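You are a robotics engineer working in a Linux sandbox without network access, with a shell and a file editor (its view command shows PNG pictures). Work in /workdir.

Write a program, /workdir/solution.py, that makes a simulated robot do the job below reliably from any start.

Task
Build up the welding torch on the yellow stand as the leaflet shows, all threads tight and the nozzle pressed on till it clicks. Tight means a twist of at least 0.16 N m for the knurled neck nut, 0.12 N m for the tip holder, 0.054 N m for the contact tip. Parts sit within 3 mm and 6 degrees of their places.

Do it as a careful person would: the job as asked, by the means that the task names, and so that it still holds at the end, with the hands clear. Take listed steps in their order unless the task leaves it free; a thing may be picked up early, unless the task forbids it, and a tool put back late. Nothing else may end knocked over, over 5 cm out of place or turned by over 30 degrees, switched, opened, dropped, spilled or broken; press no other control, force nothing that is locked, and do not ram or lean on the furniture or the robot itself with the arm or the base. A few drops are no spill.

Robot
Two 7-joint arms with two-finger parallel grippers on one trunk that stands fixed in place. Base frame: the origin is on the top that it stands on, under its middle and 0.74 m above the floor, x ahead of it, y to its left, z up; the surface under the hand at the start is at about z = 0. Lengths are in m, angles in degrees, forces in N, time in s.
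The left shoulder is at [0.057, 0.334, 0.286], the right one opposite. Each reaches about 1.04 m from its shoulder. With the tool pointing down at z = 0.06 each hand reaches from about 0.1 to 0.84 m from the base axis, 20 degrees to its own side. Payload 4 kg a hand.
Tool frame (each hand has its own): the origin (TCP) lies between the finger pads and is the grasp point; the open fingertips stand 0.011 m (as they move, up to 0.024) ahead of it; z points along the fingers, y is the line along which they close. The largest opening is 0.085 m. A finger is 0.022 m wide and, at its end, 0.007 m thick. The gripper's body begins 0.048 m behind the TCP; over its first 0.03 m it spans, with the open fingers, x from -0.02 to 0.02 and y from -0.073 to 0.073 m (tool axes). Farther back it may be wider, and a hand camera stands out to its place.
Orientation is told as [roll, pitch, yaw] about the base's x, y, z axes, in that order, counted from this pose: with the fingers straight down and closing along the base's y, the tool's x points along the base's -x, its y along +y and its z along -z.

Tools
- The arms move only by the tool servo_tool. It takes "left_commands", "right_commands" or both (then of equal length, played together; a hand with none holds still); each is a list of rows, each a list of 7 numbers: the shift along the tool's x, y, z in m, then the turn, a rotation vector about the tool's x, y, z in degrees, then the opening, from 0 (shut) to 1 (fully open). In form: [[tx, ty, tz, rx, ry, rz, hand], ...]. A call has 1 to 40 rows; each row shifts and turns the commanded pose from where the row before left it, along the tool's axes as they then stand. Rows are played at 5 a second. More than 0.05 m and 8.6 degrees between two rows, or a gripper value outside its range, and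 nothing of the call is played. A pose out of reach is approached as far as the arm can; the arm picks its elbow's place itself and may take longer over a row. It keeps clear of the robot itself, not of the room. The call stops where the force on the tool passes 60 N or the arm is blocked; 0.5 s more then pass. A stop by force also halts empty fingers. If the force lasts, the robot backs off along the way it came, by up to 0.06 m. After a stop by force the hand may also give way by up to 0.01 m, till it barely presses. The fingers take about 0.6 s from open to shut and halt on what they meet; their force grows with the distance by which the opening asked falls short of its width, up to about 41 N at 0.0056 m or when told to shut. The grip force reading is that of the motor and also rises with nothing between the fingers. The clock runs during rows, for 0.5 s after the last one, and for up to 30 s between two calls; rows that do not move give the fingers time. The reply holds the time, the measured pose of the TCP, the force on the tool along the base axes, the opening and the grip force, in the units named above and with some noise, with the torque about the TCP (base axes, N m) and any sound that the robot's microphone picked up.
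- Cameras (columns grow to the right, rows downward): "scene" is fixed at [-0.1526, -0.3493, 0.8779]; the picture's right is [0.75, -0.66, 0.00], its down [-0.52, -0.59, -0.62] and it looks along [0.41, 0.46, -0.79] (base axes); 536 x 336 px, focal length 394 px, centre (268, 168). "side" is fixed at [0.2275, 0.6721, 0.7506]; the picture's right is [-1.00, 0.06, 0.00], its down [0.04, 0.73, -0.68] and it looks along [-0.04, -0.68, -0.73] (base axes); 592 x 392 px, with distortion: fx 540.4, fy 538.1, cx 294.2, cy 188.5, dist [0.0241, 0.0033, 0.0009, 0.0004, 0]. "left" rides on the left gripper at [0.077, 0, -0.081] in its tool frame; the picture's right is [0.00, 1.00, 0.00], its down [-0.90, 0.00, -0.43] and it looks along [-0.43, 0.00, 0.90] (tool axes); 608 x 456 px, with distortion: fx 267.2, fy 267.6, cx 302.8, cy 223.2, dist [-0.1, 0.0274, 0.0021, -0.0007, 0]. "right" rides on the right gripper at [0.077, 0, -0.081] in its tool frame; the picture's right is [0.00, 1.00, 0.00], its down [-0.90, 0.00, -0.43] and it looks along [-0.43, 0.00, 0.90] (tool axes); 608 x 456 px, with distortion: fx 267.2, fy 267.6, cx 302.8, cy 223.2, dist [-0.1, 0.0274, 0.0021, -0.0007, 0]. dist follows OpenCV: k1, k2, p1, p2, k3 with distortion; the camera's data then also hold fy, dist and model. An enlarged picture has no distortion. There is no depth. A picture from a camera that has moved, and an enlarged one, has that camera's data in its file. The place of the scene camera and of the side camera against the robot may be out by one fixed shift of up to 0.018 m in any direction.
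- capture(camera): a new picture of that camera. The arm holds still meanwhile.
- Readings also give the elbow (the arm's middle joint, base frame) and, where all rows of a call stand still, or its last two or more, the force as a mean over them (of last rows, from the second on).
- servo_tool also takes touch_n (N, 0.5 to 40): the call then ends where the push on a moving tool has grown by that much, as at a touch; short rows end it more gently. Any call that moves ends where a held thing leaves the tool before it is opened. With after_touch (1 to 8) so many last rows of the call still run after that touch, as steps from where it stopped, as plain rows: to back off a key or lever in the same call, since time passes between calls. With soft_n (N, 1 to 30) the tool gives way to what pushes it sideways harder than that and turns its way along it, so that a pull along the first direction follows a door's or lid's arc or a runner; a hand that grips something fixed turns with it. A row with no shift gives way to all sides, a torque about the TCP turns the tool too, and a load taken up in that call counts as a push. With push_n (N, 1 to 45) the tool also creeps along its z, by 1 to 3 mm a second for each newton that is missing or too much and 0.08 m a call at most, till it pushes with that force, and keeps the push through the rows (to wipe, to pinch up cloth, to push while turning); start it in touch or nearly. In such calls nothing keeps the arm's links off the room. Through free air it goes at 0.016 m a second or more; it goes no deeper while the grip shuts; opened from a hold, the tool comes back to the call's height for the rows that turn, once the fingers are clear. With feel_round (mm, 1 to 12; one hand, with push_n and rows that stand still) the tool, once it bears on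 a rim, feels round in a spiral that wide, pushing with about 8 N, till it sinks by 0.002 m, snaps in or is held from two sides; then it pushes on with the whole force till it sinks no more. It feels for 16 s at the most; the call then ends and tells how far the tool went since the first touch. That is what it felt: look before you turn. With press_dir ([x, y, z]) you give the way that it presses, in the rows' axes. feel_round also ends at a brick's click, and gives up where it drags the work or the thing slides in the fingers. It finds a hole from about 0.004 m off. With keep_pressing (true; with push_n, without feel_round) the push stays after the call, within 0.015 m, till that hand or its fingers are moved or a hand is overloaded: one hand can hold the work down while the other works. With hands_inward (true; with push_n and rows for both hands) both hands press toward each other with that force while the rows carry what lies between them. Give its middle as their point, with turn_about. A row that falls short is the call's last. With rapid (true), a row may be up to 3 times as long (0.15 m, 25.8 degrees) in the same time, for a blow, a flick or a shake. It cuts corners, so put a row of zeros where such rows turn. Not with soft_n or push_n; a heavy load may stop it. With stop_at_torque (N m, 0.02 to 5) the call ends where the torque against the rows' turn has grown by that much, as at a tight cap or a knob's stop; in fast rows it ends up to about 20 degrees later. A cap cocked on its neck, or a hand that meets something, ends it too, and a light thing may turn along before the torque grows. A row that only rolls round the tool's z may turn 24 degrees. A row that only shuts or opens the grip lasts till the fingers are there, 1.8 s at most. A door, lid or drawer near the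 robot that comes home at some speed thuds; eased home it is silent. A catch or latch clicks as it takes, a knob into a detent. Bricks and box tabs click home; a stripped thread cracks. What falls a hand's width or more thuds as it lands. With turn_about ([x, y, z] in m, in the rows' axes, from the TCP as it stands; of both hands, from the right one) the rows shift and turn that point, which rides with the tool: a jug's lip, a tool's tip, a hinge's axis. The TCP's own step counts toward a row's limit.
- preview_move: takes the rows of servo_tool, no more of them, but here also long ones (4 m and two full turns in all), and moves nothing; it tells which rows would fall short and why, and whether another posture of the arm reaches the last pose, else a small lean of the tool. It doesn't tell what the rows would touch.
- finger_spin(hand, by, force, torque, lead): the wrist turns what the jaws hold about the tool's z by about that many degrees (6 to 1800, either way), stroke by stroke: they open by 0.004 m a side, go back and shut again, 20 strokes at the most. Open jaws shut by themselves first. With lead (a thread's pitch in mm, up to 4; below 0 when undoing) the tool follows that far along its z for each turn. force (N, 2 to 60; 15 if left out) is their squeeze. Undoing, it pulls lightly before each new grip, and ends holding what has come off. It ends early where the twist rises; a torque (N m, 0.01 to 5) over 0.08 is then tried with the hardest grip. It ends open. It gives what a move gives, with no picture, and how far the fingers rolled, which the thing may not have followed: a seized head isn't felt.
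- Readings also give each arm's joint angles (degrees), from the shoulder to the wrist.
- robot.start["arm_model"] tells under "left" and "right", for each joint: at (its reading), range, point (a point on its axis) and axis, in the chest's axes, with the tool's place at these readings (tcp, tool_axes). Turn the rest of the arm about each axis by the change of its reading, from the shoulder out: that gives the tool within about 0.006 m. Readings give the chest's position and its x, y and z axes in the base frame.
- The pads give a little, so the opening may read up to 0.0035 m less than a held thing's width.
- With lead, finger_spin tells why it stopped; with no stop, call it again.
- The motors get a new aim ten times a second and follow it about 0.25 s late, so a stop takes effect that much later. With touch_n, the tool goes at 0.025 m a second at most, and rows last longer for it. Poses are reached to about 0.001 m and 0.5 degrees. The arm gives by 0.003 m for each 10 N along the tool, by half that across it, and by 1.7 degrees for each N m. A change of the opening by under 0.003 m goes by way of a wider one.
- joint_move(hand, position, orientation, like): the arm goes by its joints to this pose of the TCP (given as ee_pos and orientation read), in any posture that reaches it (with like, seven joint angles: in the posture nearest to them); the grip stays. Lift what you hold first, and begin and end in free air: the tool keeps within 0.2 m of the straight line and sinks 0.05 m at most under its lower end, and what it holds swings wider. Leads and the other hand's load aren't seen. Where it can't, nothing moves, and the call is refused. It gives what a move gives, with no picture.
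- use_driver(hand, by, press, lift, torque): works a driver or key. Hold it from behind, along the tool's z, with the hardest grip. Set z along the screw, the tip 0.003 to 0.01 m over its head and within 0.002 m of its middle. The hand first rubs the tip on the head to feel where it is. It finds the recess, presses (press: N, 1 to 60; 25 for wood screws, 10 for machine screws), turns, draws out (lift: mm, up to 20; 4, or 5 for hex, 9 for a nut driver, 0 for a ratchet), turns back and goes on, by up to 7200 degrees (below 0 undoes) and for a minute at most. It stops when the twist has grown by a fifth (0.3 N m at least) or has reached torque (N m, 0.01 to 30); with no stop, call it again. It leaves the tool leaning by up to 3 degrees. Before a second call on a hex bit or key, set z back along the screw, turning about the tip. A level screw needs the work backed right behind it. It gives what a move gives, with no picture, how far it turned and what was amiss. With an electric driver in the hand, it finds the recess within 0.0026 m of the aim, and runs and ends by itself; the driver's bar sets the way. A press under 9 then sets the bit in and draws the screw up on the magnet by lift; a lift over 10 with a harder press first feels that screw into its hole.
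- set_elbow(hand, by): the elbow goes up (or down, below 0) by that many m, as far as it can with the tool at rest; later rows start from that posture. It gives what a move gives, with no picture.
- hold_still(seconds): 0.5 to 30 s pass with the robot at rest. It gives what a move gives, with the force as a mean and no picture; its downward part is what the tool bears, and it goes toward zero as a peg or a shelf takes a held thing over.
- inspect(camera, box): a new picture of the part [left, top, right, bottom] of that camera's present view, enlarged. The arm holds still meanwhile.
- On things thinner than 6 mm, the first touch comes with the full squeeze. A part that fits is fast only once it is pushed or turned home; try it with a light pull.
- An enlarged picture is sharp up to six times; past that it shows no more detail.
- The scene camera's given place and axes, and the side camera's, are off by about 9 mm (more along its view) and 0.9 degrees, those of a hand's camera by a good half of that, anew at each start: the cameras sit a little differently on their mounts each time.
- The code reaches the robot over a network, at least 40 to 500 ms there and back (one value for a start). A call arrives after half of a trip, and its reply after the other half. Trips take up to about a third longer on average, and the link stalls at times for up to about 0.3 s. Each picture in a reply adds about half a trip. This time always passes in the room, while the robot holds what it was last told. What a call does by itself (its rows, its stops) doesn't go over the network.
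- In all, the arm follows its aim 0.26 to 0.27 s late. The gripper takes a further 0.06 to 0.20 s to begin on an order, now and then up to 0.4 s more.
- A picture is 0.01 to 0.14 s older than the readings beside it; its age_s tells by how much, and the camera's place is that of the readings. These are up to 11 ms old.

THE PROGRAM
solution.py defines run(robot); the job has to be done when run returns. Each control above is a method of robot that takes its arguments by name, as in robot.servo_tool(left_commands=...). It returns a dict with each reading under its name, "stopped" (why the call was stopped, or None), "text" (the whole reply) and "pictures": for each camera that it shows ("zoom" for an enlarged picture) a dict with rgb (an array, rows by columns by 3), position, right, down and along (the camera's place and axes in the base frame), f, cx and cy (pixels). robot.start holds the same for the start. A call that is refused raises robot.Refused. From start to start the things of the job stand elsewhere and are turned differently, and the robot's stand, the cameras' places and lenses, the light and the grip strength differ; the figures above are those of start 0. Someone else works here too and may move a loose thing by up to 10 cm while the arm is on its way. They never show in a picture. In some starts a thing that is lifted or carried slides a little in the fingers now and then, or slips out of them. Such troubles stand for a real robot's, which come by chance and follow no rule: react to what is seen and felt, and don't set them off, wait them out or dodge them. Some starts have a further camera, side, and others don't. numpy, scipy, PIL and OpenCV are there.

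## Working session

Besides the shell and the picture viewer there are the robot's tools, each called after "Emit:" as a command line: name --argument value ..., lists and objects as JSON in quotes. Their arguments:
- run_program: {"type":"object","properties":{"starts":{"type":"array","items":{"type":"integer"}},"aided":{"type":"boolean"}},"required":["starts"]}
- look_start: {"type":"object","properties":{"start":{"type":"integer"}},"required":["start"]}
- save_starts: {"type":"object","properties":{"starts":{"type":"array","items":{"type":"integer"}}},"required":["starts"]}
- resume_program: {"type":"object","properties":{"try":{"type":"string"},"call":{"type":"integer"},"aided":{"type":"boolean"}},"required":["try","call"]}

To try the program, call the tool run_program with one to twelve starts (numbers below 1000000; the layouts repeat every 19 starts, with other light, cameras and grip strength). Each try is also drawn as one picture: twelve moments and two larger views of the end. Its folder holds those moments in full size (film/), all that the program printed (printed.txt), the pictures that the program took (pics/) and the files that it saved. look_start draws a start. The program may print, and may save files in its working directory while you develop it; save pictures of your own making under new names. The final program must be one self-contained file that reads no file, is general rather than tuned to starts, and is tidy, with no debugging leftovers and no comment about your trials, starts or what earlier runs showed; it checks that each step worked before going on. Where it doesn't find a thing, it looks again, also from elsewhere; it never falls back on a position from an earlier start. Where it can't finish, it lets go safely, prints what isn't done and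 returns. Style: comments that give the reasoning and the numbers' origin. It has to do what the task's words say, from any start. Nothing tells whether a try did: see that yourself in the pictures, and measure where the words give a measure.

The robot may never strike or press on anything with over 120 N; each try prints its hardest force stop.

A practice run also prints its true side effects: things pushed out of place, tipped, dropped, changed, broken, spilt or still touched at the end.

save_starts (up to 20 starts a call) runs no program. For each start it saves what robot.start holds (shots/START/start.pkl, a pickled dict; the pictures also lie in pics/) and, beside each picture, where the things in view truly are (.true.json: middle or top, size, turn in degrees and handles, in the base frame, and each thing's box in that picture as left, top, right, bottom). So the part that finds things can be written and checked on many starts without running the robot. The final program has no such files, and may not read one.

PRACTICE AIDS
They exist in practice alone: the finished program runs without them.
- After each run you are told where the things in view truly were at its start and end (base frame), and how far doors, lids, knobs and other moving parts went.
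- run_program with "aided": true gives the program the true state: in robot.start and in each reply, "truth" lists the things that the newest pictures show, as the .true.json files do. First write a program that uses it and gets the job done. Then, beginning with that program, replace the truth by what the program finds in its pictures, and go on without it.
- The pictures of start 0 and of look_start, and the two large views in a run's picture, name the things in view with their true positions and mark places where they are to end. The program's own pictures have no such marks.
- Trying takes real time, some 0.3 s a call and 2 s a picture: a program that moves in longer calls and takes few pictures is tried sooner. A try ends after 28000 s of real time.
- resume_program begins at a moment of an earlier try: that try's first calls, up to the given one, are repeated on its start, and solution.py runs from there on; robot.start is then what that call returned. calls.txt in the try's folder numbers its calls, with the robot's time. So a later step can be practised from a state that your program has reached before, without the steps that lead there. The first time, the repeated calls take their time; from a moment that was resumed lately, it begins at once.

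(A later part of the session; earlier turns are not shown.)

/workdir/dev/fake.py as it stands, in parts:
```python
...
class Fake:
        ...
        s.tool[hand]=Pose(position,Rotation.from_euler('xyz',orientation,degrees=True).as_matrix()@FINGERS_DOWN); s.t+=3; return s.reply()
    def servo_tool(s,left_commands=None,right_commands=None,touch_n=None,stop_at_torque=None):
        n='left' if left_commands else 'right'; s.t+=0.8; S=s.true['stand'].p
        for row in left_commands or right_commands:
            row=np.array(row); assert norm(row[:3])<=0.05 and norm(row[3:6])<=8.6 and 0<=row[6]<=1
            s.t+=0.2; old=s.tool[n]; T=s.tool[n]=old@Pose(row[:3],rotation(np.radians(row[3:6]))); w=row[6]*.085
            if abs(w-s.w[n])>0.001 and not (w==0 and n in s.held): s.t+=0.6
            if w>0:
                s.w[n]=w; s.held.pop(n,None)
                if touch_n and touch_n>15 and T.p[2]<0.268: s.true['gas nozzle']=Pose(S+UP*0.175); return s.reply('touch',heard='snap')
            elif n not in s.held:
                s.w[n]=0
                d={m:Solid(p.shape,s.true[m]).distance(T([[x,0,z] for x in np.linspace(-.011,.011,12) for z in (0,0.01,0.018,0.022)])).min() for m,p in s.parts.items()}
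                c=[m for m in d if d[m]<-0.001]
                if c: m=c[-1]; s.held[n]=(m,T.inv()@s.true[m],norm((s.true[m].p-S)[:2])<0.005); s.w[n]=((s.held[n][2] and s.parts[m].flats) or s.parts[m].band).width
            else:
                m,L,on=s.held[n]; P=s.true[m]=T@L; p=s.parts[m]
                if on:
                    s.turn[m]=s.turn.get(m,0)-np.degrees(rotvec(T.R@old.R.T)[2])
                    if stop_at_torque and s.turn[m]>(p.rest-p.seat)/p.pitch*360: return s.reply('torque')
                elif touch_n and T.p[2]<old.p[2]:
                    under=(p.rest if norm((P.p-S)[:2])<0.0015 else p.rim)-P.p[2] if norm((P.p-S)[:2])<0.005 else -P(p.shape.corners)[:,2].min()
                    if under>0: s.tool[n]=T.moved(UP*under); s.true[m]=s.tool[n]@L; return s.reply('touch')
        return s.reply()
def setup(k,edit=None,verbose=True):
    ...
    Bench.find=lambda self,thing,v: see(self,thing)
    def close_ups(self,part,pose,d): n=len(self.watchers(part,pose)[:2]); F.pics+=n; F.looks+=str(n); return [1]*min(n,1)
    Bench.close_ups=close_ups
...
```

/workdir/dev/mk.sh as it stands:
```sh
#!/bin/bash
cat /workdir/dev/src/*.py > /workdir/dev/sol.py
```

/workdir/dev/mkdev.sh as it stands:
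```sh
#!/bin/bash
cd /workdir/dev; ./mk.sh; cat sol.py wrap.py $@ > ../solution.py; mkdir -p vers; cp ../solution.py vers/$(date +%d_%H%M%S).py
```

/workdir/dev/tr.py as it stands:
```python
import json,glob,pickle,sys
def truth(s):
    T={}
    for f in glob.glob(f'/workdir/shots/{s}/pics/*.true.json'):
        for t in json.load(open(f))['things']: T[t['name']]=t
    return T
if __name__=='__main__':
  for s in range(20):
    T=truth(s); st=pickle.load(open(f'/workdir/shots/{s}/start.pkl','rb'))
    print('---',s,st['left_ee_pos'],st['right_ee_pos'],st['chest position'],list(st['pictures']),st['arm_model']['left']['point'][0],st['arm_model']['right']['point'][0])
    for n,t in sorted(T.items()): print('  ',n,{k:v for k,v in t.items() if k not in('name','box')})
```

```bash
cd /workdir/dev; sed -n '331,$p' src/80_job*; cat wrap.py ed.py
```

```text
        """Brings a hand over the part, for a grip that suits the first possible of the places."""
        sure = part in self.bench.torch()
        for _ in range(5):
            if choice := plan_pick(self.rooms(), part, places, self.shunned):
                arm, tool, opening, place = choice
                self.tried, grip = [(arm, tool.R)], part.pose.inv() @ tool
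                self.travel(arm, tool.moved(UP * clearance(part)))
                # A last look from there, since somebody may have moved it meanwhile.
                if part not in self.bench.torch() and self.look_round(arm, part):
                    if tool := self.same_grip(arm, part, grip, opening):
                        return arm, tool, opening, place
                    continue
                if sure:
                    return choice
            elif sure and not (self.clear_round(part) or self.shift_block(part) or self.roll_out(part)):
                raise Trouble("no hand can get at it")
            sure = self.look_again(part)
        raise Trouble("it does not stay where it was seen")

    def clear_round(self, part):
        """Puts one of the waiting parts farther off, if it is near enough to hinder the hand."""
        gaps = {other: other.solid.distance(part.middle) for other in self.undone if other.pose}
        for other in sorted(gaps, key=gaps.get):
            if (other is not part and gaps[other] < 0.08
                    and plan_pick(self.rooms(), other, [self.bench_place(other, 0)], [])):
                self.move(other)
                return True
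        return False

    def shift_block(self, part):
        """Moves the block 3 cm away from a part that is against it; once only, as 5 cm is the limit."""
        block = self.bench.block
        if self.block_shifted or not block.pose or block.solid.gap(part.solid, 0.03) > 0.02:
            return False
        way, opening = unit((block.middle - part.middle) * (1, 1, 0)) * 0.03, 2 * block.shape.high[1] + GAPE
        if not (choice := plan_shift(self.rooms(but=block), block, way)):
            return False
        arm, tool = choice
        self.travel(arm, tool.moved(UP * clearance(block)))
        arm.go([tool], WARY, opening, touch_n=4)
        arm.set_fingers(0)
        self.block_shifted, block.pose = True, block.pose.moved(way)
        arm.follow([tool.moved(UP * 2 * MM), tool.moved(way + UP * 2 * MM), tool.moved(way)], FEELING)
        arm.set_fingers(opening)
        arm.rise(clearance(block))
        return True

    def roll_out(self, part):
        """Rolls a part that lies against something away from it, under the shut fingertips.

        It goes half as far as they do, so it stays under their 22 mm for a stroke of 18 mm.
        """
        choice = 45 < slope(part.pose.axis) < 135 and plan_roll(self.rooms(but=part), part, 0.018)
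        if not choice:
            return False
        arm, start, end = choice
        self.travel(arm, start.moved(UP * clearance(part)))
        arm.go([start.moved(UP * 5 * MM)], WARY, opening=0, touch_n=4)
        arm.follow([start.moved(-UP * 6 * MM)], FEELING, touch_n=2.5)
        pressed = arm.tool.moved(-UP * 1.5 * MM)
        arm.follow([pressed, pressed.moved(end.p - start.p)], FEELING)
        arm.rise(clearance(part))
        arm.set_fingers(WIDEST)
        return True

    def same_grip(self, arm, part, grip, opening):
        """The tool's pose for that grip, if the hand is still over it and has a free way down."""
        alike = range(0, 360, 180 if part.plug else 1)
        tool = max((part.pose.turned("z", roll) @ grip for roll in alike),
                   key=lambda each: np.sum(each.R * arm.tool.R))
        if arm.is_at(tool.moved(UP * clearance(part)), 0.02, 30):
            return cheapest([Room(arm, self.bench).visit(tool, opening, clearance(part))])[1]
        return None

    def take(self, arm, part, tool, opening):
        self.handled = part
        arm.go([tool.moved(UP * clearance(part)), tool.moved(UP * 3 * MM)], WARY, opening, touch_n=4)
        arm.go([tool], FEELING, touch_n=4)
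        arm.set_fingers(0)
        if not arm.holds(part.band):
            raise Trouble(f"the fingers closed to {arm.width / MM:.0f} mm, which is not its width")
        # Closing has laid it along the pads, midway between them.
        held = arm.tool.inv() @ part.pose
        R = rotation(np.cross(held.axis, unit(held.axis * (1, 0, 1)))) @ held.R
        arm.load = Solid(part.shape, Pose(held(part.waist) * (1, 0, 1) - R @ part.waist, R))
        lift = self.torch_place(part).lift if part in self.bench.torch() else clearance(part)
        part.pose, part.wound = None, 0
        arm.rise(lift)
        if not arm.holds(part.band):   # it has slid to a thinner stretch, and hangs that much lower
            self.bench.measure_held(arm, part)

    def carry(self, arm, part, place):
        """Carries the part to above the place; gives the pose that it will have there, or None."""
        def trial(tool):
            yield from room.visit(tool, part.band.width + GAPE, place.lift)
            yield 3 * max(0, 0.5 - self.bench.second_sight(arm, tool.moved(UP * place.lift)))
            return tool

        room, grip = Room(arm, self.bench), arm.load.pose.inv()
        roll = 0 if part.plug else 90 - heading(grip.R[:, 1])
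        for short in (0, place.slack):
            tools = [(pose.turned("z", roll) @ grip).moved(UP * short) for pose in place.poses]
            if tool := cheapest(map(trial, tools))[1]:
                self.travel(arm, tool.moved(UP * place.lift))
                return (tool @ arm.load.pose).moved(-UP * short)
        return None

    def aim(self, arm, part, place, knocked=False):
        """Carries the part there and measures it in the fingers, in which it may have slid."""
        goal = self.carry(arm, part, place)
        for _ in range(3):
            if goal:
                measured_at = arm.tool
                self.bench.measure_held(arm, part, knocked)
                goal = self.carry(arm, part, place)
                if arm.is_at(measured_at):
                    break
        return goal

    def release(self, arm, part, lift):
        part.pose, arm.load = arm.tool @ arm.load.pose, None
        arm.set_fingers(part.band.width + GAPE)
        arm.rise(lift)

    def set_down(self, arm, part, places):
        for place in places:
            if goal := self.aim(arm, part, place):
                tool = goal @ arm.load.pose.inv()
                if not arm.follow([tool.moved(UP * place.slack)], WARY, touch_n=4):
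                    arm.follow([tool.moved(-UP * 3 * MM)], FEELING, touch_n=2.5)
                self.release(arm, part, place.lift)
                return
        raise Trouble(f"there is no place to set the {part.name} down")

    def set_on(self, arm, part, torch):
        for count, knocked in ((7, False), (17, True)):
            goal = self.aim(arm, part, torch, knocked)
            if not goal:
                raise Trouble("it has slid too far in the fingers")
            start = arm.tool
            if feel_down(arm, part, goal, pecks(part, count)):
                if part.snaps:   # over the first ridge, which takes about 8 N and then holds it straight
                    arm.push(11)
                self.release(arm, part, torch.lift)
                self.find_on_torch(part)
                if not self.is_on(part):
                    raise Trouble("it did not stay in its place")
                return
            # Back to the axis before going up, so as to drag nothing along.
            arm.follow([start.moved(UP * (arm.tool.p[2] + 2 * MM - start.p[2])), start], WARY)
        raise Trouble("it catches on its way down")

    def let_go(self):
        """Gets the hands empty and clear, wherever a mishap has left them."""
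        part = self.handled
        for arm in self.arms:
            if not arm.load and arm.opening == 0:
                arm.set_fingers(max(arm.width, part.band.width) + GAPE)
            if arm.tool.p[2] < 0.3:
                arm.rise(min(Room(arm, self.bench).headroom(arm.tool), 0.3 - arm.tool.p[2]))
            if arm.load:
                tilts = (0, *part.tilts, slope((arm.tool @ arm.load.pose).axis))
                self.set_down(arm, part, [self.bench_place(part, tilt) for tilt in tilts])

    # ------------------------------------------------------------ making fast

    def fasten(self, part):
        """Screws or presses the part home, and checks in pictures that it is still there."""
        part.pose = Pose(self.bench.stand.pose.p, part.pose.R).upright(min(part.pose.p[2], part.rest))
        if part.pitch:
            self.screw(part)
        else:
            self.press(part)
        self.find_on_torch(part)
        if not self.is_on(part):
            raise Trouble("it is not in its place")
        if part.pitch and part.wound < part.thread / 2 and part.pose.p[2] > part.seat + 2.5 * MM:
            raise Trouble("it has come tight above its seat")

    def screw(self, part):
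        """Turns the part clockwise, stroke by stroke, till the wrist reads the twist asked for."""
        def height(wound):
            return max(part.rest - wound * part.pitch / 360, part.seat)

        def tools(angles, holding):
            """The tool's poses at those angles along the arc; holding, it follows the thread."""
            return [start.upright(height(part.wound + holding * (a - along))).turned("z", -a) @ grip
                    for a in angles]

        start = part.pose = part.pose.upright(height(part.wound))
        band, lift = part.flats or part.band, self.torch_place(part).lift + part.shape.high[2]
        choice = plan_strokes(self.rooms(), part, lift)
        if not choice:
            raise Trouble("no hand has room to turn it")
        arm, first, arc = choice
        grip, along, twists = start.inv() @ first, 0, []
        self.travel(arm, first.moved(UP * lift))
        arm.go([first.moved(UP * 3 * MM)], WARY, band.width + GAPE, touch_n=4)
        while not is_tight(twists, part.torque):
            if part.wound > part.thread + 1500:
                part.wound = part.thread
                raise Trouble("it turns without coming tight")
            if along > arc - 4:
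                back = (along + 5) % 60 - 5 if part.flats else 0
                arm.go(tools(np.r_[along:back:-8, back], False), opening=band.width + GAPE)
                along = back
            if arm.opening:
                arm.mind_elbow()
                arm.go(tools([along], False))
                arm.set_fingers(0)
            if not arm.holds(band):
                raise Trouble("it is no longer between the fingers")
            if twists:
                # Something resists: on by small steps, with a reading at rest after each.
                enough = twists[-1] > part.torque + 3 * TORQUE_NOISE
                stopped = arm.follow([] if enough else tools([along + 3], True))
            else:
                # The seat is hard and a stop comes late, so the last third of a turn is slow.
                brisk = min(arc - along, part.thread - 120 - part.wound)
                span, pace = (brisk, 8) if brisk > 8 else (min(arc - along, 95), 2.5)
                angles = along + np.linspace(0, span, math.ceil(span / pace) + 1)[1:]
                stopped = arm.follow(tools(angles, True), stop_at_torque=0.1)
            gain = (heading(first.R[:, 1]) - heading(arm.tool.R[:, 1]) - along + 20) % 360 - 20
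            part.wound, along = part.wound + gain, along + gain
            part.pose = start.upright(height(part.wound)).turned("z", -along)
            twists.append(arm.twist(start.p))
            # A stop eases the hand, so five steps follow it before the thread counts as free.
            if not stopped and len(twists) not in range(2, 6) and np.mean(twists[-3:]) < 2 * TORQUE_NOISE:
                twists = []
        print(f"The {part.name} holds a twist of {np.mean(twists[-3:]):.2f} N m.")
        arm.go(tools(np.r_[along:0:-8, 0], False), opening=band.width + GAPE)
        arm.rise(lift)

    def press(self, part):
        """Presses on the part's rim with the fingertips; it clicks home at about 15 N."""
        opening, lift = 0.01, 0.03
        top = part.pose.moved(UP * (part.shape.high[2] + fingertips(opening) + 0.006))

        def trial(room, yaw):
            tool = yield from room.visit(top.turned("z", yaw) @ Pose(R=FINGERS_DOWN), opening, lift)
            return room.arm, tool

        choice = cheapest(trial(room, yaw) for room in self.rooms() for yaw in range(0, 360, 15))[1]
        if not choice:
            raise Trouble("no hand has room to press it")
        arm, tool = choice
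        self.travel(arm, tool.moved(UP * lift))
        arm.go([tool], WARY, opening=opening, touch_n=4)
        arm.follow([tool.moved(-UP * 0.05)], FEELING, touch_n=28)
        # It may have clicked already as it was set on; then its height tells.
        home = "snap" in arm.heard or part.pose.p[2] + 0.006 + arm.tool.p[2] - tool.p[2] < part.seat + 1.5 * MM
        arm.rise(lift + 0.02)
        arm.set_fingers(WIDEST)
        if not home:
            raise Trouble("it did not click")


def run(robot):
    job = Job(robot)
    try:
        job.build()
        print("The torch is built up.")
    except (Trouble, robot.Refused) as trouble:
        print(f"Giving up: {trouble}. Not done:", ", ".join(part.name for part in job.undone))
    if job.bench.stand.pose:   # till that is found, the arms stay drawn in
        try:
            if job.undone:
                job.let_go()
            job.park()
        except (Trouble, robot.Refused) as trouble:
            print(f"The hands are not clear: {trouble}.")


# ======== DEV WRAPPER (not part of the final program)
import pickle as _pk, time as _tm, traceback as _tb
np.set_printoptions(precision=4,suppress=True,linewidth=170)
_F=open('log.txt','w'); _print=print; _T0=_tm.time(); _CAP=2700
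def print(*a):
    _print(*a,file=_F,flush=True)
    if str(a[0]).startswith(('The ','Giv','real')) and not a[0].endswith('is on.'): _print(*a)
_TRUTH={}; _LOG=[]; _T=[0]
class _Rec:
    def __init__(s,robot):
        s.robot=robot; s.start=robot.start; s.Refused=robot.Refused; s.note('start',{},robot.start)
    def note(s,name,k,r):
        for t in r.get('truth',[]): _TRUTH[t['name']]=t
        _T[0]=r.get('time',_T[0])
        r=dict(r); r['pictures']={c:{**p,'rgb':cv2.imencode('.png',np.ascontiguousarray(p['rgb']))[1]} for c,p in r.get('pictures',{}).items()}
        _LOG.append((name,k,r))
    def __getattr__(s,name):
        def call(**k):
            assert _tm.time()-_T0<_CAP,'dev time cap'
            try: r=getattr(s.robot,name)(**k)
            except s.robot.Refused as e:
                print('   REFUSED',name,e); _LOG.append((name,k,str(e))); raise
            s.note(name,k,r)
            extra=[l for l in r['text'].split('\n') if not l.startswith(('left_','right_','chest','time')) and 'joints allow' not in l]
            if name not in('capture','inspect') and (extra or name=='set_elbow'):
                h=k.get('hand') or ('left' if 'left_commands' in k else 'right')
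                print(f'   #{len(_LOG)-1} t{_T[0]:.0f}',name[:5],h[0],r[h+'_ee_pos'],'F',r[h+'_wrist_force'],'T',r[h+'_torque'],'w',r[h+'_width'],' '.join(extra).replace('the force on the tool changed by as much as was asked','TOUCH').split('; the comm')[0].replace('stopped in ','').replace(' (right hand)','').replace(' (left hand)','')[:90])
            return r
        return call
_fit=fit; _FITS=[]
def fit(views,thing,*a,**k):
    f=_fit(views,thing,*a,**k); _FITS.append(f); f.views=views; return f
def _trace(cls,name):
    old=getattr(cls,name)
    def new(self,*a,**k):
        del _FITS[:]; t=_tm.process_time(); r=old(self,*a,**k); thing=next(x for x in a if isinstance(x,Thing))
        fs=sorted(_FITS,key=lambda f:-f.merit); tr=_TRUTH.get(thing.name)
        if fs:
            P=(a[0].tool@a[0].load.pose) if name=='measure_held' else r; f=min(fs,key=lambda f:norm(f.pose.p-P.p)) if P else fs[0]; ok=P and norm(f.pose.p-P.p)<1e-6; f=f if ok else fs[0]; m=f.pose(thing.shape.middle); alt=[g.merit for g in fs if abs(slope(g.pose.axis)-slope(f.pose.axis))>30]
            print(f' #{len(_LOG)-1} t{_T[0]:.0f} {name.replace("measure_held","held")[:4]} {thing.name.split()[-1]}','+'.join(v.camera.name[:2] for v in f.views),'OK' if ok else 'NO',f's{f.support:.2f} sh{f.share:.2f} c{f.tint:.2f} alt{max(alt,default=0):.2f}',m,f'tilt{slope(f.pose.axis):.1f}',
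                  f"err {np.round((m-tr['centre'])*1e3,1)} T{tr['tilt']}" if tr else '',f'{_tm.process_time()-t:.1f}s')
            _HOOK(name,thing,f,r)
        return r
    setattr(cls,name,new)
_HOOK=lambda *a:None
_trace(Bench,'recognise'); _trace(Bench,'measure_held'); _trace(Bench,'measure_on_torch')
def _lean(part,tool):
    g=part.pose.inv()@tool; return round(np.degrees(np.arctan2(g.R[2,0],-g.R[2,2])))
_pp,_ps=plan_pick,plan_strokes
def plan_pick(rooms,part,*a):
    c=_pp(rooms,part,*a); print('PLAN',part.name,f'{c[0].name} lean {_lean(part,c[1])} {c[1].p} q {inverse(c[0].shoulder,c[1]).round()}' if c else 'NONE'); return c
def plan_strokes(rooms,part,*a):
    c=_ps(rooms,part,*a); print('STROKES',f'{c[0].name} lean {_lean(part,c[1])} z {c[1].p[2]:.4f} arc {c[2]}' if c else 'NONE'); return c
_cal=Job.calibrate
def _cal2(self):
    _cal(self); print('CAL',self.bench.stand.pose.p,round(heading(self.bench.stand.pose.R[:,0]),2),*[f'\n    {c.name} {np.round(c.mount.p*1e3,1)} {np.round(np.degrees(rotvec(c.mount.R)),2)}' for c in self.bench.cameras])
Job.calibrate=_cal2
_run=run
def run(robot):
    t=_tm.time()
    try: _run(_Rec(robot))
    except Exception as e: _tb.print_exc(file=_F); _print('EXC',repr(e))
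    finally:
        _pk.dump(_LOG,open('rec.pkl','wb')); print(f'real {_tm.time()-t:.0f} cpu {_tm.process_time():.0f} sim {_T[0]} calls {len(_LOG)}')
import glob
def sub(a,b,n=1):
    fs=[f for f in sorted(glob.glob('/workdir/dev/src/*.py')) if a in open(f).read()]
    assert len(fs)==1,(fs,a); s=open(fs[0]).read(); assert s.count(a)==n,(s.count(a),a); open(fs[0],'w').write(s.replace(a,b))
def between(f,a,b,new):
    f=glob.glob(f'/workdir/dev/src/{f}*')[0]
    s=open(f).read(); i=s.index(a); j=s.index(b,i) if b else len(s); open(f,'w').write(s[:i]+new+s[j:])
```

```bash
cd /workdir/dev; export OMP_NUM_THREADS=1 OPENBLAS_NUM_THREADS=1
sed -i 's/touch_n=None,stop_at_torque=None):/touch_n=None,stop_at_torque=None,**kw):/; s/n=len(self.watchers(part,pose)\[:2\])/n=min(2,len(self.watchers(part,pose)))/' fake.py
./mk.sh; (timeout 500 python fake.py 1 2 4 > f1.txt 2>&1 &) ; timeout 500 python fake.py 6 7 9 > f2.txt 2>&1; sleep 20; cat f1.txt f2.txt; sed -i 's/_CAP=2700/_CAP=6000/' wrap.py; ./mkdev.sh
```

```text
## 1 [neck l 10 z80 7s] Traceback (most recent call last):
  File "/workdir/dev/fake.py", line 89, in <module>
    F=setup(k); t=time.time(); print('##',k,end=' '); sol.run(F); print(F.looks,f'sim {F.t:.0f} calls {F.calls} pics {F.pics} cpu {time.time()-t:.0f}',flush=True)
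                                                      ~~~~~~~^^^
  File "/workdir/dev/sol.py", line 1983, in run
    job.build()
    ~~~~~~~~~^^
  File "/workdir/dev/sol.py", line 1485, in build
    self.mount(part)
    ~~~~~~~~~~^^^^^^
  File "/workdir/dev/sol.py", line 1655, in mount
    self.move(part, self.torch_place(part))
    ~~~~~~~~~^^^^^^^^^^^^^^^^^^^^^^^^^^^^^^
  File "/workdir/dev/sol.py", line 1718, in move
    self.set_on(arm, part, place)
    ~~~~~~~~~~~^^^^^^^^^^^^^^^^^^
  File "/workdir/dev/sol.py", line 1859, in set_on
    goal = self.aim(arm, part, torch, knocked)
  File "/workdir/dev/sol.py", line 1836, in aim
    self.bench.measure_held(arm, part, knocked)
    ~~~~~~~~~~~~~~~~~~~~~~~^^^^^^^^^^^^^^^^^^^^
  File "/workdir/dev/sol.py", line 1091, in measure_held
    if parallax(pads.p, views[0].pose.p, views[-1].pose.p) > 0.4:
                        ^^^^^^^^^^^^^
AttributeError: 'int' object has no attribute 'pose'
## 6 [neck r -20 z81 3s] Traceback (most recent call last):
  File "/workdir/dev/fake.py", line 89, in <module>
    F=setup(k); t=time.time(); print('##',k,end=' '); sol.run(F); print(F.looks,f'sim {F.t:.0f} calls {F.calls} pics {F.pics} cpu {time.time()-t:.0f}',flush=True)
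                                                      ~~~~~~~^^^
  File "/workdir/dev/sol.py", line 1983, in run
    job.build()
    ~~~~~~~~~^^
  File "/workdir/dev/sol.py", line 1485, in build
    self.mount(part)
    ~~~~~~~~~~^^^^^^
  File "/workdir/dev/sol.py", line 1655, in mount
    self.move(part, self.torch_place(part))
    ~~~~~~~~~^^^^^^^^^^^^^^^^^^^^^^^^^^^^^^
  File "/workdir/dev/sol.py", line 1718, in move
    self.set_on(arm, part, place)
    ~~~~~~~~~~~^^^^^^^^^^^^^^^^^^
  File "/workdir/dev/sol.py", line 1859, in set_on
    goal = self.aim(arm, part, torch, knocked)
  File "/workdir/dev/sol.py", line 1836, in aim
    self.bench.measure_held(arm, part, knocked)
    ~~~~~~~~~~~~~~~~~~~~~~~^^^^^^^^^^^^^^^^^^^^
  File "/workdir/dev/sol.py", line 1091, in measure_held
    if parallax(pads.p, views[0].pose.p, views[-1].pose.p) > 0.4:
                        ^^^^^^^^^^^^^
AttributeError: 'int' object has no attribute 'pose'
```

```bash
cd /workdir/dev; export OMP_NUM_THREADS=1 OPENBLAS_NUM_THREADS=1
sed -i 's/return \[1\]\*min(n,1)/return [part.__class__ and type("V",(),{"pose":Pose((0,0,1))})]*min(n,1)/' fake.py
(timeout 500 python fake.py 1 2 4 > f1.txt 2>&1 &) ; timeout 500 python fake.py 6 7 9 > f2.txt 2>&1; sleep 10; cat f1.txt f2.txt
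```

```text
## 1 [neck l 10 z80 7s] [nut l -30 z27 5s] <l -20 arc 300 6s> [insulator l -10 z30 1s] [holder r 0 z41 0s] <l 0 arc 240 1s> [diffuser l 0 z28 0s] [tip r -20 z35 0s] <r 0 arc 285 0s> [nozzle r 0 z37 8s] 
   The torch is built up. lrllllrrrrss1112211122111222222 sim 777 calls 225 pics 60 cpu 32
## 2 [neck r 10 z80 5s] [nut r -30 z27 7s] <r -30 arc 270 3s> [insulator r -10 z30 1s] [holder r 0 z39 1s] <r -10 arc 300 0s> [diffuser r 10 z30 1s] [tip r -20 z45 3s] <r 0 arc 270 0s> [nozzle r 10 z30 16s] 
   The torch is built up. lrlrrrrss2222222222222222222 sim 714 calls 208 pics 67 cpu 41
## 4 [neck r -20 z81 4s] [nut r -30 z27 5s] <r -30 arc 180 6s> [insulator r -10 z30 1s] [holder l 0 z41 1s] <l 0 arc 240 1s> [diffuser l -10 z30 1s] [tip l 0 z33 2s] <r 0 arc 285 0s> [nozzle r -10 z39 6s] 
   The torch is built up. lrllllrrrrss2222222222222222122 sim 805 calls 233 pics 70 cpu 30
## 6 [neck r -20 z81 3s] [nut r -30 z27 6s] <r -30 arc 165 5s> [insulator r 0 z30 0s] [holder r -10 z40 1s] <r 0 arc 240 1s> [diffuser l 0 z28 1s] [tip l 0 z33 0s] <r 0 arc 285 0s> [nozzle r -20 z30 4s] 
   The torch is built up. lrllllrrrrss222222222222222222 sim 799 calls 231 pics 70 cpu 24
## 7 [neck r -10 z80 5s] [nut r -30 z27 6s] <r -30 arc 180 6s> [insulator r 0 z30 0s] [holder r -10 z40 1s] <l 0 arc 240 1s> [diffuser l 0 z28 1s] [tip l 0 z33 0s] <r 0 arc 285 0s> [nozzle r 0 z30 5s] 
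   The torch is built up. lrllllrrrrss222222222222222222 sim 777 calls 231 pics 69 cpu 26
## 9 [neck r 30 z81 3s] [nut r -30 z27 9s] <r -20 arc 300 5s> [insulator r 0 z30 1s] [holder r 0 z41 0s] <r 0 arc 240 1s> [diffuser r 10 z30 1s] [tip NONE 14s] [tip NONE 14s] [tip NONE 14s] 
   The contact tip: no hand can get at it. [tip NONE 14s] [tip NONE 14s] 
   The contact tip: no hand can get at it. [tip NONE 14s] [tip NONE 14s] 
   The contact tip: no hand can get at it. 
   Giving up: the contact tip will not go on. Not done: contact tip, gas nozzle lrllllrrrrss22222222222222 sim 543 calls 163 pics 68 cpu 120
```

Emit:
run_program --starts '[1,2,4,6,7,9]' --aided true

```text
start 1: the program ran to its end; ended at 982 s after 344 calls; force stops 0; side effects: none; picture: runs/028_start1/film.png
truly, at the start (base frame, m): torch neck middle [0.268, -0.299, 0.065], turned -56.0 degrees; insulator middle [0.351, 0.323, 0.007], turned 93.0 degrees; gas diffuser middle [0.099, -0.149, 0.007], turned -76.0 degrees; knurled neck nut middle [0.279, 0.191, 0.01], turned 56.0 degrees; tip holder middle [0.423, -0.36, 0.014], turned -38.0 degrees; contact tip middle [0.18, -0.51, 0.016], turned -113.0 degrees; gas nozzle middle [0.246, -0.015, 0.034], turned -68.0 degrees; leaflet middle [0.523, 0.02, 0.133], turned -71.0 degrees
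truly, at the end (base frame, m): torch neck middle [0.24, -0.09, 0.138], turned -92.0 degrees; insulator middle [0.24, -0.09, 0.179], turned 134.0 degrees; gas diffuser middle [0.24, -0.09, 0.205], turned -91.0 degrees; knurled neck nut middle [0.24, -0.09, 0.098], turned -174.0 degrees; tip holder middle [0.24, -0.09, 0.2], turned 23.0 degrees; contact tip middle [0.24, -0.09, 0.224], turned 26.0 degrees; gas nozzle middle [0.24, -0.09, 0.208], turned -122.0 degrees
The knurled neck nut holds a twist of 0.22 N m.
The tip holder holds a twist of 0.18 N m.
The contact tip holds a twist of 0.10 N m.
The torch is built up.
real 1092 cpu 60 sim 981.4 calls 345

start 2: the program ran to its end; ended at 1295 s after 479 calls; force stops 0; side effects: none; picture: runs/028_start2/film.png
truly, at the start (base frame, m): torch neck middle [0.689, -0.104, 0.065], turned 7.0 degrees; insulator middle [0.282, -0.137, 0.007], turned -116.0 degrees; gas diffuser middle [0.224, -0.041, 0.007], turned 152.0 degrees; knurled neck nut middle [0.202, -0.266, 0.01], turned -85.0 degrees; tip holder middle [0.612, 0.046, 0.014], turned 160.0 degrees; contact tip middle [0.445, -0.145, 0.026], turned -161.0 degrees; gas nozzle middle [0.287, -0.074, 0.034], turned -143.0 degrees; leaflet middle [0.506, 0.246, 0.133], turned -11.0 degrees; nylon block middle [0.659, -0.108, 0.012], turned 7.0 degrees
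truly, at the end (base frame, m): torch neck middle [0.44, -0.11, 0.138], turned 178.0 degrees; insulator middle [0.44, -0.11, 0.179], turned -26.0 degrees; gas diffuser middle [0.44, -0.11, 0.205], turned -104.0 degrees; knurled neck nut middle [0.44, -0.11, 0.098], turned -157.0 degrees; tip holder middle [0.44, -0.11, 0.2], turned 130.0 degrees; contact tip middle [0.44, -0.11, 0.224], turned -147.0 degrees; gas nozzle middle [0.44, -0.11, 0.208], turned 68.0 degrees; leaflet middle [0.506, 0.246, 0.133], turned -11.0 degrees
The torch neck: it slipped out of the fingers.
The torch neck: there is no place to set the torch neck down.
The knurled neck nut holds a twist of 0.21 N m.
The tip holder holds a twist of 0.17 N m.
The contact tip holds a twist of 0.08 N m.
The torch is built up.
real 1557 cpu 119 sim 1294.8 calls 480

start 4: the program ran to its end; ended at 1145 s after 394 calls; force stops 0; side effects: none; picture: runs/028_start4/film.png
truly, at the start (base frame, m): torch neck middle [0.247, -0.458, 0.065], turned -75.0 degrees; insulator middle [0.165, 0.314, 0.007], turned -51.0 degrees; gas diffuser middle [0.145, -0.214, 0.007], turned 69.0 degrees; knurled neck nut middle [0.079, -0.145, 0.01], turned 103.0 degrees; tip holder middle [0.267, -0.318, 0.014], turned 162.0 degrees; contact tip middle [0.319, -0.131, 0.016], turned 171.0 degrees; gas nozzle middle [0.218, -0.062, 0.034], turned 146.0 degrees; leaflet middle [0.463, -0.206, 0.133], turned -87.0 degrees; nylon block middle [0.239, -0.429, 0.012], turned -75.0 degrees
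truly, at the end (base frame, m): torch neck middle [0.24, -0.14, 0.138], turned -92.0 degrees; insulator middle [0.24, -0.14, 0.179], turned -18.0 degrees; gas diffuser middle [0.24, -0.14, 0.205], turned 21.0 degrees; knurled neck nut middle [0.24, -0.14, 0.098], turned 99.0 degrees; tip holder middle [0.24, -0.14, 0.2], turned 131.0 degrees; contact tip middle [0.24, -0.14, 0.224], turned 158.0 degrees; gas nozzle middle [0.24, -0.14, 0.208], turned 127.0 degrees
The knurled neck nut holds a twist of 0.20 N m.
The insulator: it slipped out of the fingers.
The tip holder holds a twist of 0.18 N m.
The contact tip holds a twist of 0.11 N m.
The torch is built up.
real 1274 cpu 62 sim 1145.2 calls 395

start 6: the program ran to its end; ended at 1007 s after 361 calls; force stops 0; side effects: none; picture: runs/028_start6/film.png
truly, at the start (base frame, m): torch neck middle [0.229, -0.475, 0.065], turned -97.0 degrees; insulator middle [0.323, 0.284, 0.007], turned 74.0 degrees; gas diffuser middle [0.205, -0.265, 0.007], turned 13.0 degrees; knurled neck nut middle [0.367, -0.223, 0.01], turned 35.0 degrees; tip holder middle [0.309, -0.228, 0.014], turned 22.0 degrees; contact tip middle [0.343, -0.276, 0.016], turned -50.0 degrees; gas nozzle middle [0.104, 0.239, 0.034], turned 82.0 degrees; leaflet middle [0.592, -0.109, 0.133], turned -69.0 degrees; nylon block middle [0.233, -0.445, 0.012], turned -97.0 degrees
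truly, at the end (base frame, m): torch neck middle [0.24, -0.14, 0.138], turned -92.0 degrees; insulator middle [0.24, -0.14, 0.179], turned -4.0 degrees; gas diffuser middle [0.24, -0.14, 0.205], turned -45.0 degrees; knurled neck nut middle [0.24, -0.14, 0.098], turned 144.0 degrees; tip holder middle [0.24, -0.14, 0.2], turned 30.0 degrees; contact tip middle [0.24, -0.14, 0.224], turned -41.0 degrees; gas nozzle middle [0.241, -0.14, 0.208], turned 61.0 degrees
The knurled neck nut holds a twist of 0.22 N m.
The tip holder: the fingers closed to 0 mm, which is not its width.
The tip holder holds a twist of 0.16 N m.
The contact tip holds a twist of 0.08 N m.
The torch is built up.
real 1075 cpu 56 sim 1007.2 calls 362

start 7: the program ran to its end; ended at 936 s after 333 calls; force stops 0; side effects: none; picture: runs/028_start7/film.png
truly, at the start (base frame, m): torch neck middle [0.312, -0.41, 0.065], turned -111.0 degrees; insulator middle [0.119, 0.111, 0.007], turned 124.0 degrees; gas diffuser middle [0.332, 0.087, 0.007], turned -103.0 degrees; knurled neck nut middle [0.166, 0.044, 0.01], turned 57.0 degrees; tip holder middle [0.137, -0.016, 0.014], turned -49.0 degrees; contact tip middle [0.247, -0.233, 0.016], turned -126.0 degrees; gas nozzle middle [0.262, 0.123, 0.034], turned -17.0 degrees; leaflet middle [0.548, -0.058, 0.133], turned -109.0 degrees; nylon block middle [0.323, -0.382, 0.012], turned -111.0 degrees
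truly, at the end (base frame, m): torch neck middle [0.24, -0.14, 0.138], turned -92.0 degrees; insulator middle [0.24, -0.14, 0.179], turned 102.0 degrees; gas diffuser middle [0.24, -0.14, 0.205], turned -132.0 degrees; knurled neck nut middle [0.24, -0.14, 0.098], turned 108.0 degrees; tip holder middle [0.24, -0.14, 0.2], turned -93.0 degrees; contact tip middle [0.24, -0.14, 0.224], turned -64.0 degrees; gas nozzle middle [0.24, -0.14, 0.208], turned -90.0 degrees
The knurled neck nut holds a twist of 0.21 N m.
The tip holder holds a twist of 0.15 N m.
The contact tip holds a twist of 0.10 N m.
The torch is built up.
real 908 cpu 50 sim 936.0 calls 334

start 9: the program ran to its end; ended at 1147 s after 472 calls; force stops 0; side effects: none; picture: runs/028_start9/film.png
truly, at the start (base frame, m): torch neck middle [0.835, -0.113, 0.065], turned -1.0 degrees; insulator middle [0.342, -0.008, 0.007], turned 158.0 degrees; gas diffuser middle [0.386, -0.313, 0.007], turned 79.0 degrees; knurled neck nut middle [0.297, -0.099, 0.01], turned -63.0 degrees; tip holder middle [0.605, -0.192, 0.014], turned 106.0 degrees; contact tip middle [0.852, -0.067, 0.005], turned 32.0 degrees; gas nozzle middle [0.208, -0.03, 0.034], turned 176.0 degrees; leaflet middle [0.451, 0.198, 0.133], turned -7.0 degrees
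truly, at the end (base frame, m): torch neck middle [0.54, -0.11, 0.138], turned -2.0 degrees; insulator middle [0.54, -0.11, 0.179], turned 125.0 degrees; gas diffuser middle [0.54, -0.11, 0.205], turned 129.0 degrees; knurled neck nut middle [0.54, -0.11, 0.098], turned -157.0 degrees; tip holder middle [0.54, -0.11, 0.2], turned 145.0 degrees; contact tip middle [0.54, -0.11, 0.224], turned -97.0 degrees; gas nozzle middle [0.54, -0.11, 0.208], turned -25.0 degrees; leaflet middle [0.451, 0.198, 0.133], turned -7.0 degrees
The torch neck: it slipped out of the fingers.
The knurled neck nut: it slipped out of the fingers.
The knurled neck nut holds a twist of 0.21 N m.
The tip holder holds a twist of 0.17 N m.
The contact tip holds a twist of 0.10 N m.
The torch is built up.
real 1485 cpu 157 sim 1146.9 calls 473
```

```bash
cd /workdir/runs; grep -n -v "reco" 028_start2/log.txt | sed -n 1,60p | cut -c1-200
```

```text
3:CAL [ 0.44   -0.1099  0.    ] 0.05 
4:    left [2.5 3.9 0.8] [-0.38 -0.4  -0.07] 
5:    right [ 0.7 -0.3 -3.5] [-0.9   0.59 -0.15] 
6:    scene [13.2 10.2  7.1] [ 0.46 -0.13 -0.16]
28:PLAN torch neck right lean 10 [ 0.6885 -0.1039  0.08  ] q [20. 54. 65.  0. 51. -2.]
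31:   #71 t152 servo r [0.6878, -0.1039, 0.217] F [0.2, -0.1, -0.6] T [-0.03, 0.02, -0.02] w 0.0 row 9: the held thing left the tool
32:The torch neck: it slipped out of the fingers.
33: #75 t156 meas neck sc NO s0.76 sh0.33 c0.47 alt0.00 [ 0.4393 -0.1059  0.1367] tilt6.6 err [-307.7  -19.9  114.7] T110 1.1s
34: #80 t169 meas neck sc NO s0.69 sh0.58 c0.49 alt0.00 [ 0.4404 -0.111   0.1387] tilt0.3 err [-306.6  -25.   116.7] T110 1.1s
35: #82 t169 meas neck sc NO s0.47 sh1.00 c0.19 alt0.00 [ 0.44   -0.1093  0.1518] tilt1.2 err [-307.   -23.3  129.8] T110 1.0s
57:PLAN torch neck right lean 100 [ 0.7351 -0.0898  0.0291] q [20. 66. 47. -1. 59.  6.]
60: #124 t264 held neck ri+sc OK s0.66 sh0.90 c0.19 alt0.00 [0.3112 0.0715 0.1577] tilt111.6 err [0.2 0.5 3.7] T112 1.7s
61:The torch neck: there is no place to set the torch neck down.
62: #128 t273 held neck ri+sc OK s0.62 sh1.00 c0.20 alt0.00 [0.3103 0.0709 0.1566] tilt111.6 err [ 0.3 -0.1  3.6] T112 1.8s
63: #131 t277 held neck ri+sc OK s0.62 sh1.00 c0.20 alt0.00 [0.3101 0.0694 0.1577] tilt111.4 err [ 0.1 -0.6  3.7] T112 1.7s
64:   #134 t290 servo r [0.3074, 0.0608, 0.0377] F [0.2, -0.1, 0.0] T [0.06, -0.05, -0.07] w 0.0169 row 6: TOUCH
65:PLAN torch neck left lean 70 [0.3108 0.0637 0.0463] q [-17.  49. 109. -43.  58. -42.]
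67:PLAN torch neck left lean -70 [0.2971 0.0667 0.03  ] q [-29.  38. 125. -49.  30. 144.]
69:PLAN torch neck left lean -70 [0.3042 0.0764 0.0295] q [-27.  38. 126. -51.  29. 145.]
71:PLAN torch neck left lean -70 [0.3001 0.0781 0.0295] q [-27.  38. 125. -47.  30. 145.]
73: #154 t350 held neck le+sc OK s0.72 sh1.00 c0.17 alt0.00 [ 0.4406 -0.1101  0.2062] tilt0.4 err [-0.4 -0.1 -0.8] T0 1.7s
74: #158 t364 held neck le+sc OK s0.75 sh1.00 c0.22 alt0.00 [ 0.4387 -0.1096  0.2087] tilt0.2 err [-0.3 -0.6 -0.3] T0 2.3s
75: #161 t369 held neck le+sc OK s0.74 sh1.00 c0.23 alt0.00 [ 0.4405 -0.1102  0.2078] tilt0.1 err [-0.5 -0.2 -0.2] T0 2.4s
76:   #165 t380 servo l [0.454, -0.0953, 0.1491] F [-0.7, -1.3, -2.4] T [0.0, -0.04, 0.02] w 0.0167 row 8: TOUCH
77: #170 t388 meas neck le+sc OK s0.78 sh0.74 c0.24 alt0.00 [ 0.4401 -0.1102  0.138 ] tilt0.1 err [ 0.1 -0.2  0. ] T0 1.0s
78:The torch neck is on.
79:PLAN knurled neck nut left lean -40 [ 0.2115 -0.2648  0.0267] q [-58.  67.  60. -41.  71. -54.]
83:PLAN knurled neck nut left lean 20 [ 0.258  -0.2669  0.0273] q [-77.  51.  87.  23.  27. -51.]
85: #185 t430 held nut le+sc OK s0.53 sh0.98 c0.31 alt0.00 [ 0.4384 -0.1102  0.233 ] tilt0.3 err [ 0.4 -0.2  1. ] T3 1.3s
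86: #188 t434 held nut le+sc OK s0.57 sh0.99 c0.31 alt0.00 [ 0.4401 -0.1099  0.2327] tilt0.2 err [ 0.1 -0.9  0.7] T3 1.2s
87: #191 t439 held nut le+sc OK s0.63 sh0.98 c0.25 alt0.00 [ 0.4405 -0.1093  0.2305] tilt4.9 err [-0.5 -0.3  0.5] T7 1.1s
88:   #196 t460 servo l [0.4462, -0.0995, 0.1209] F [-0.5, 0.4, 1.2] T [-0.04, 0.03, 0.0] w 0.0369 row 25: TOUCH
89: #200 t464 meas nut le+sc OK s0.75 sh0.87 c0.09 alt0.00 [ 0.44   -0.1099  0.1021] tilt0.9 err [-0.   0.1  0.1] T0 0.9s
90:STROKES right lean -30 z 0.1199 arc 270
91:   #228 t580 servo r [0.44, -0.1189, 0.1155] F [0.7, -0.8, -0.3] T [0.0, -0.03, -0.13] w 0.0379 row 6: the torque grew by the amount asked
92:The knurled neck nut holds a twist of 0.21 N m.
93: #236 t596 meas nut ri+sc OK s0.68 sh0.87 c0.38 alt0.00 [ 0.4394 -0.1097  0.0968] tilt0.4 err [-0.6  0.3 -1.2] T0 0.9s
94:The knurled neck nut is on.
95:PLAN insulator left lean 0 [ 0.2813 -0.1368  0.0303] q [-65.  47.  91.   0.  42.  -3.]
98: #248 t632 held insulator le OK s0.72 sh0.85 c0.61 alt0.00 [ 0.4399 -0.1114  0.2278] tilt0.2 err [-0.1 -0.4  0.8] T1 0.3s
99:   #252 t641 servo l [0.4413, -0.1089, 0.2163] F [-1.0, -0.3, 0.3] T [0.0, 0.01, 0.01] w 0.0209 row 11: TOUCH
100:   #255 t647 servo l [0.4409, -0.109, 0.2156] F [-0.1, -0.4, 0.2] T [0.0, 0.0, 0.02] w 0.0209 row 3: TOUCH
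101: #260 t654 meas insulator le+sc OK s0.66 sh0.97 c0.75 alt0.00 [ 0.4399 -0.1095  0.1788] tilt0.8 err [-0.1 -0.5 -0.2] T0 0.8s
102:The insulator is on.
103:PLAN tip holder left lean 0 [0.6126 0.0457 0.0406] q [-27.  57.  64.   0.  59. -81.]
105: #268 t676 held holder le OK s0.67 sh0.80 c0.57 alt0.00 [ 0.439  -0.1107  0.2356] tilt0.5 err [0.  0.3 1.6] T0 0.3s
106:   #272 t684 servo l [0.4428, -0.1131, 0.2333] F [1.6, -0.3, 0.4] T [0.01, -0.02, -0.02] w 0.0121 row 6: TOUCH
107:   #274 t688 servo l [0.44, -0.1099, 0.2311] F [0.7, 1.1, -0.2] T [0.01, -0.06, -0.03] w 0.0121 row 6: TOUCH
108: #278 t692 meas holder le+sc OK s0.76 sh1.00 c0.79 alt0.00 [ 0.4397 -0.1101  0.2047] tilt0.1 err [-0.3 -0.1 -0.3] T0 0.6s
109:STROKES right lean -10 z 0.2190 arc 300
110:   #309 t834 servo r [0.4422, -0.1136, 0.2137] F [-0.5, 0.3, 0.1] T [-0.02, 0.06, 0.01] w 0.0156 row 16: the torque grew by the amount asked
111:The tip holder holds a twist of 0.17 N m.
112: #319 t853 meas holder ri+le OK s0.66 sh0.88 c0.80 alt0.00 [ 0.4401 -0.1097  0.1991] tilt0.6 err [ 0.1  0.3 -0.9] T0 0.7s
113:The tip holder is on.
114:PLAN gas diffuser left lean 0 [ 0.224  -0.042   0.0264] q [-66.  39. 114.   0.  27.  -7.]
117: #331 t892 held diffuser le OK s0.74 sh0.97 c0.40 alt0.00 [ 0.4396 -0.1109  0.2478] tilt0.2 err [-0.4  0.1 -0.2] T0 0.3s
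118:   #335 t902 servo l [0.4397, -0.1101, 0.224] F [0.0, 0.6, 1.3] T [0.02, -0.02, -0.01] w 0.0186 row 17: TOUCH
119: #339 t906 meas diffuser le+sc OK s0.80 sh1.00 c0.51 alt0.00 [ 0.4401 -0.1097  0.2046] tilt1.0 err [ 0.1  0.3 -0.4] T0 0.7s
120:The gas diffuser is on.
121:PLAN contact tip right lean -20 [ 0.4468 -0.1599  0.0465] q [  9.  38. 114.  39.  33.  58.]
```

```bash
cd /workdir/dev; cat s1.py s2.py | head -50; python s2.py 028_start2 028_start4 028_start6 028_start9 2>&1 | cut -c1-170 | head -50
```

```text
import sys,pickle,numpy as np
L=pickle.load(open(f'/workdir/runs/{sys.argv[1]}/rec.pkl','rb'))
last={}
for i,(n,k,r) in enumerate(L):
    if isinstance(r,str): continue
    for t in r.get('truth',[]):
        if sys.argv[2] in t['name']:
            c=np.array(t['centre'])
            if t['name'] not in last or np.abs(c-last[t['name']]).max()>0.0025:
                print(i,r['time'],t['name'],c,t['tilt']); last[t['name']]=c
    if r.get('heard'): print(i,r['time'],'heard',r['heard'])
import sys,pickle,numpy as np
from scipy.spatial.transform import Rotation
np.set_printoptions(precision=1,suppress=True,linewidth=170)
for run in sys.argv[1:]:
    L=pickle.load(open(f'/workdir/runs/{run}/rec.pkl','rb')); held={}; tot=0; print('##',run)
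    for i,(n,k,r) in enumerate(L):
        if isinstance(r,str) or 'left_ee_pos' not in r: continue
        for h in('left','right'):
            c=k.get(h+'_commands'); R=Rotation.from_euler('xyz',r[h+'_orientation'],degrees=True).as_matrix()@np.diag([-1,1,-1]); p=np.array(r[h+'_ee_pos'])
            T={t['name']:t for t in r.get('truth',[])}
            if c and c[-1][6]>0 and h in held: tot+=r['time']-held.pop(h)[3]
            if c and c[-1][6]==0 and h not in held and r[h+'_width']>0.004 and T:
                t=min(T.values(),key=lambda t:np.linalg.norm(t['centre']-(p+R[:,2]*0.018)))
                if p[2]<0.095: held[h]=[t['name'],R.T@(t['centre']-p)*1e3,t['tilt'],r['time'],r[h+'_gripper_force']]
            if h in held and held[h][0] in T:
                t=T[held[h][0]]; l=R.T@(t['centre']-p)*1e3; d=l-held[h][1]
                if np.abs(d).max()>1.6:
                    print(i,f"{r['time']-held[h][3]:.0f}s",t['name'],'tool',d,'world',R@d,'tilt',t['tilt'],'z',p[2],'gf',held[h][4],r[h+'_gripper_force'],'w',r[h+'_width'],'TOUCH' if r['stopped'] else '',r.get('heard','')); held[h][1]=l
                    if np.abs(d).max()>40: tot+=r['time']-held.pop(h)[3]
    print('total held',round(tot))
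## 028_start2
71 3s torch neck tool [ 28.3   5.9 187.2] world [  58.6   17.7 -179.3] tilt 110 z 0.217 gf 31.6 25.3 w 0.0 TOUCH 
122 8s torch neck tool [-0.9  0.7  3.3] world [-0.1 -0.8 -3.4] tilt 112 z 0.1657 gf 32.0 31.5 w 0.0165  
125 13s torch neck tool [-0.5 -0.6  2.2] world [-0.5  0.4 -2.3] tilt 112 z 0.3 gf 32.0 32.2 w 0.0169  
192 20s knurled neck nut tool [-1.2 -0.5  1.9] world [ 0.6 -0.  -2.2] tilt 3 z 0.251 gf 31.7 30.8 w 0.0369  
total held 240
## 028_start4
135 2s insulator tool [ 6.1 -2.1 38.1] world [  0.1   2.3 -38.6] tilt 0 z 0.0671 gf 36.0 2.5 w 0.0152  
total held 207
## 028_start6
157 8s insulator tool [ 0.7  0.5 -2.4] world [0.6 0.5 2.4] tilt 0 z 0.2526 gf 42.4 42.0 w 0.0204  
341 10s gas nozzle tool [ 1.9 -0.3  3.1] world [ 0.4 -0.6 -3.6] tilt 1 z 0.3108 gf 42.1 41.7 w 0.0261  
total held 216
## 028_start9
78 6s torch neck tool [  4.3  -9.6 179.1] world [  94.1   10.1 -152.4] tilt 2 z 0.223 gf 42.7 34.8 w 0.0 TOUCH thud
156 6s knurled neck nut tool [144.6  32.3 155. ] world [ -83.6  -24.  -196. ] tilt 0 z 0.2254 gf 42.7 34.2 w 0.0003 TOUCH thud
190 20s knurled neck nut tool [ 1.9 -0.9  0.6] world [ 1.5 -0.7 -1.5] tilt 9 z 0.1509 gf 42.4 42.0 w 0.0365  
264 2s tip holder tool [ 0.8 -0.2  2. ] world [ 0.   0.8 -2. ] tilt 1 z 0.0908 gf 42.8 42.8 w 0.0122  
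430 2s gas nozzle tool [-3.4  1.2 31.3] world [ -2.3   1.1 -31.4] tilt 5 z 0.1214 gf 42.2 42.5 w 0.0265  
total held 232
```

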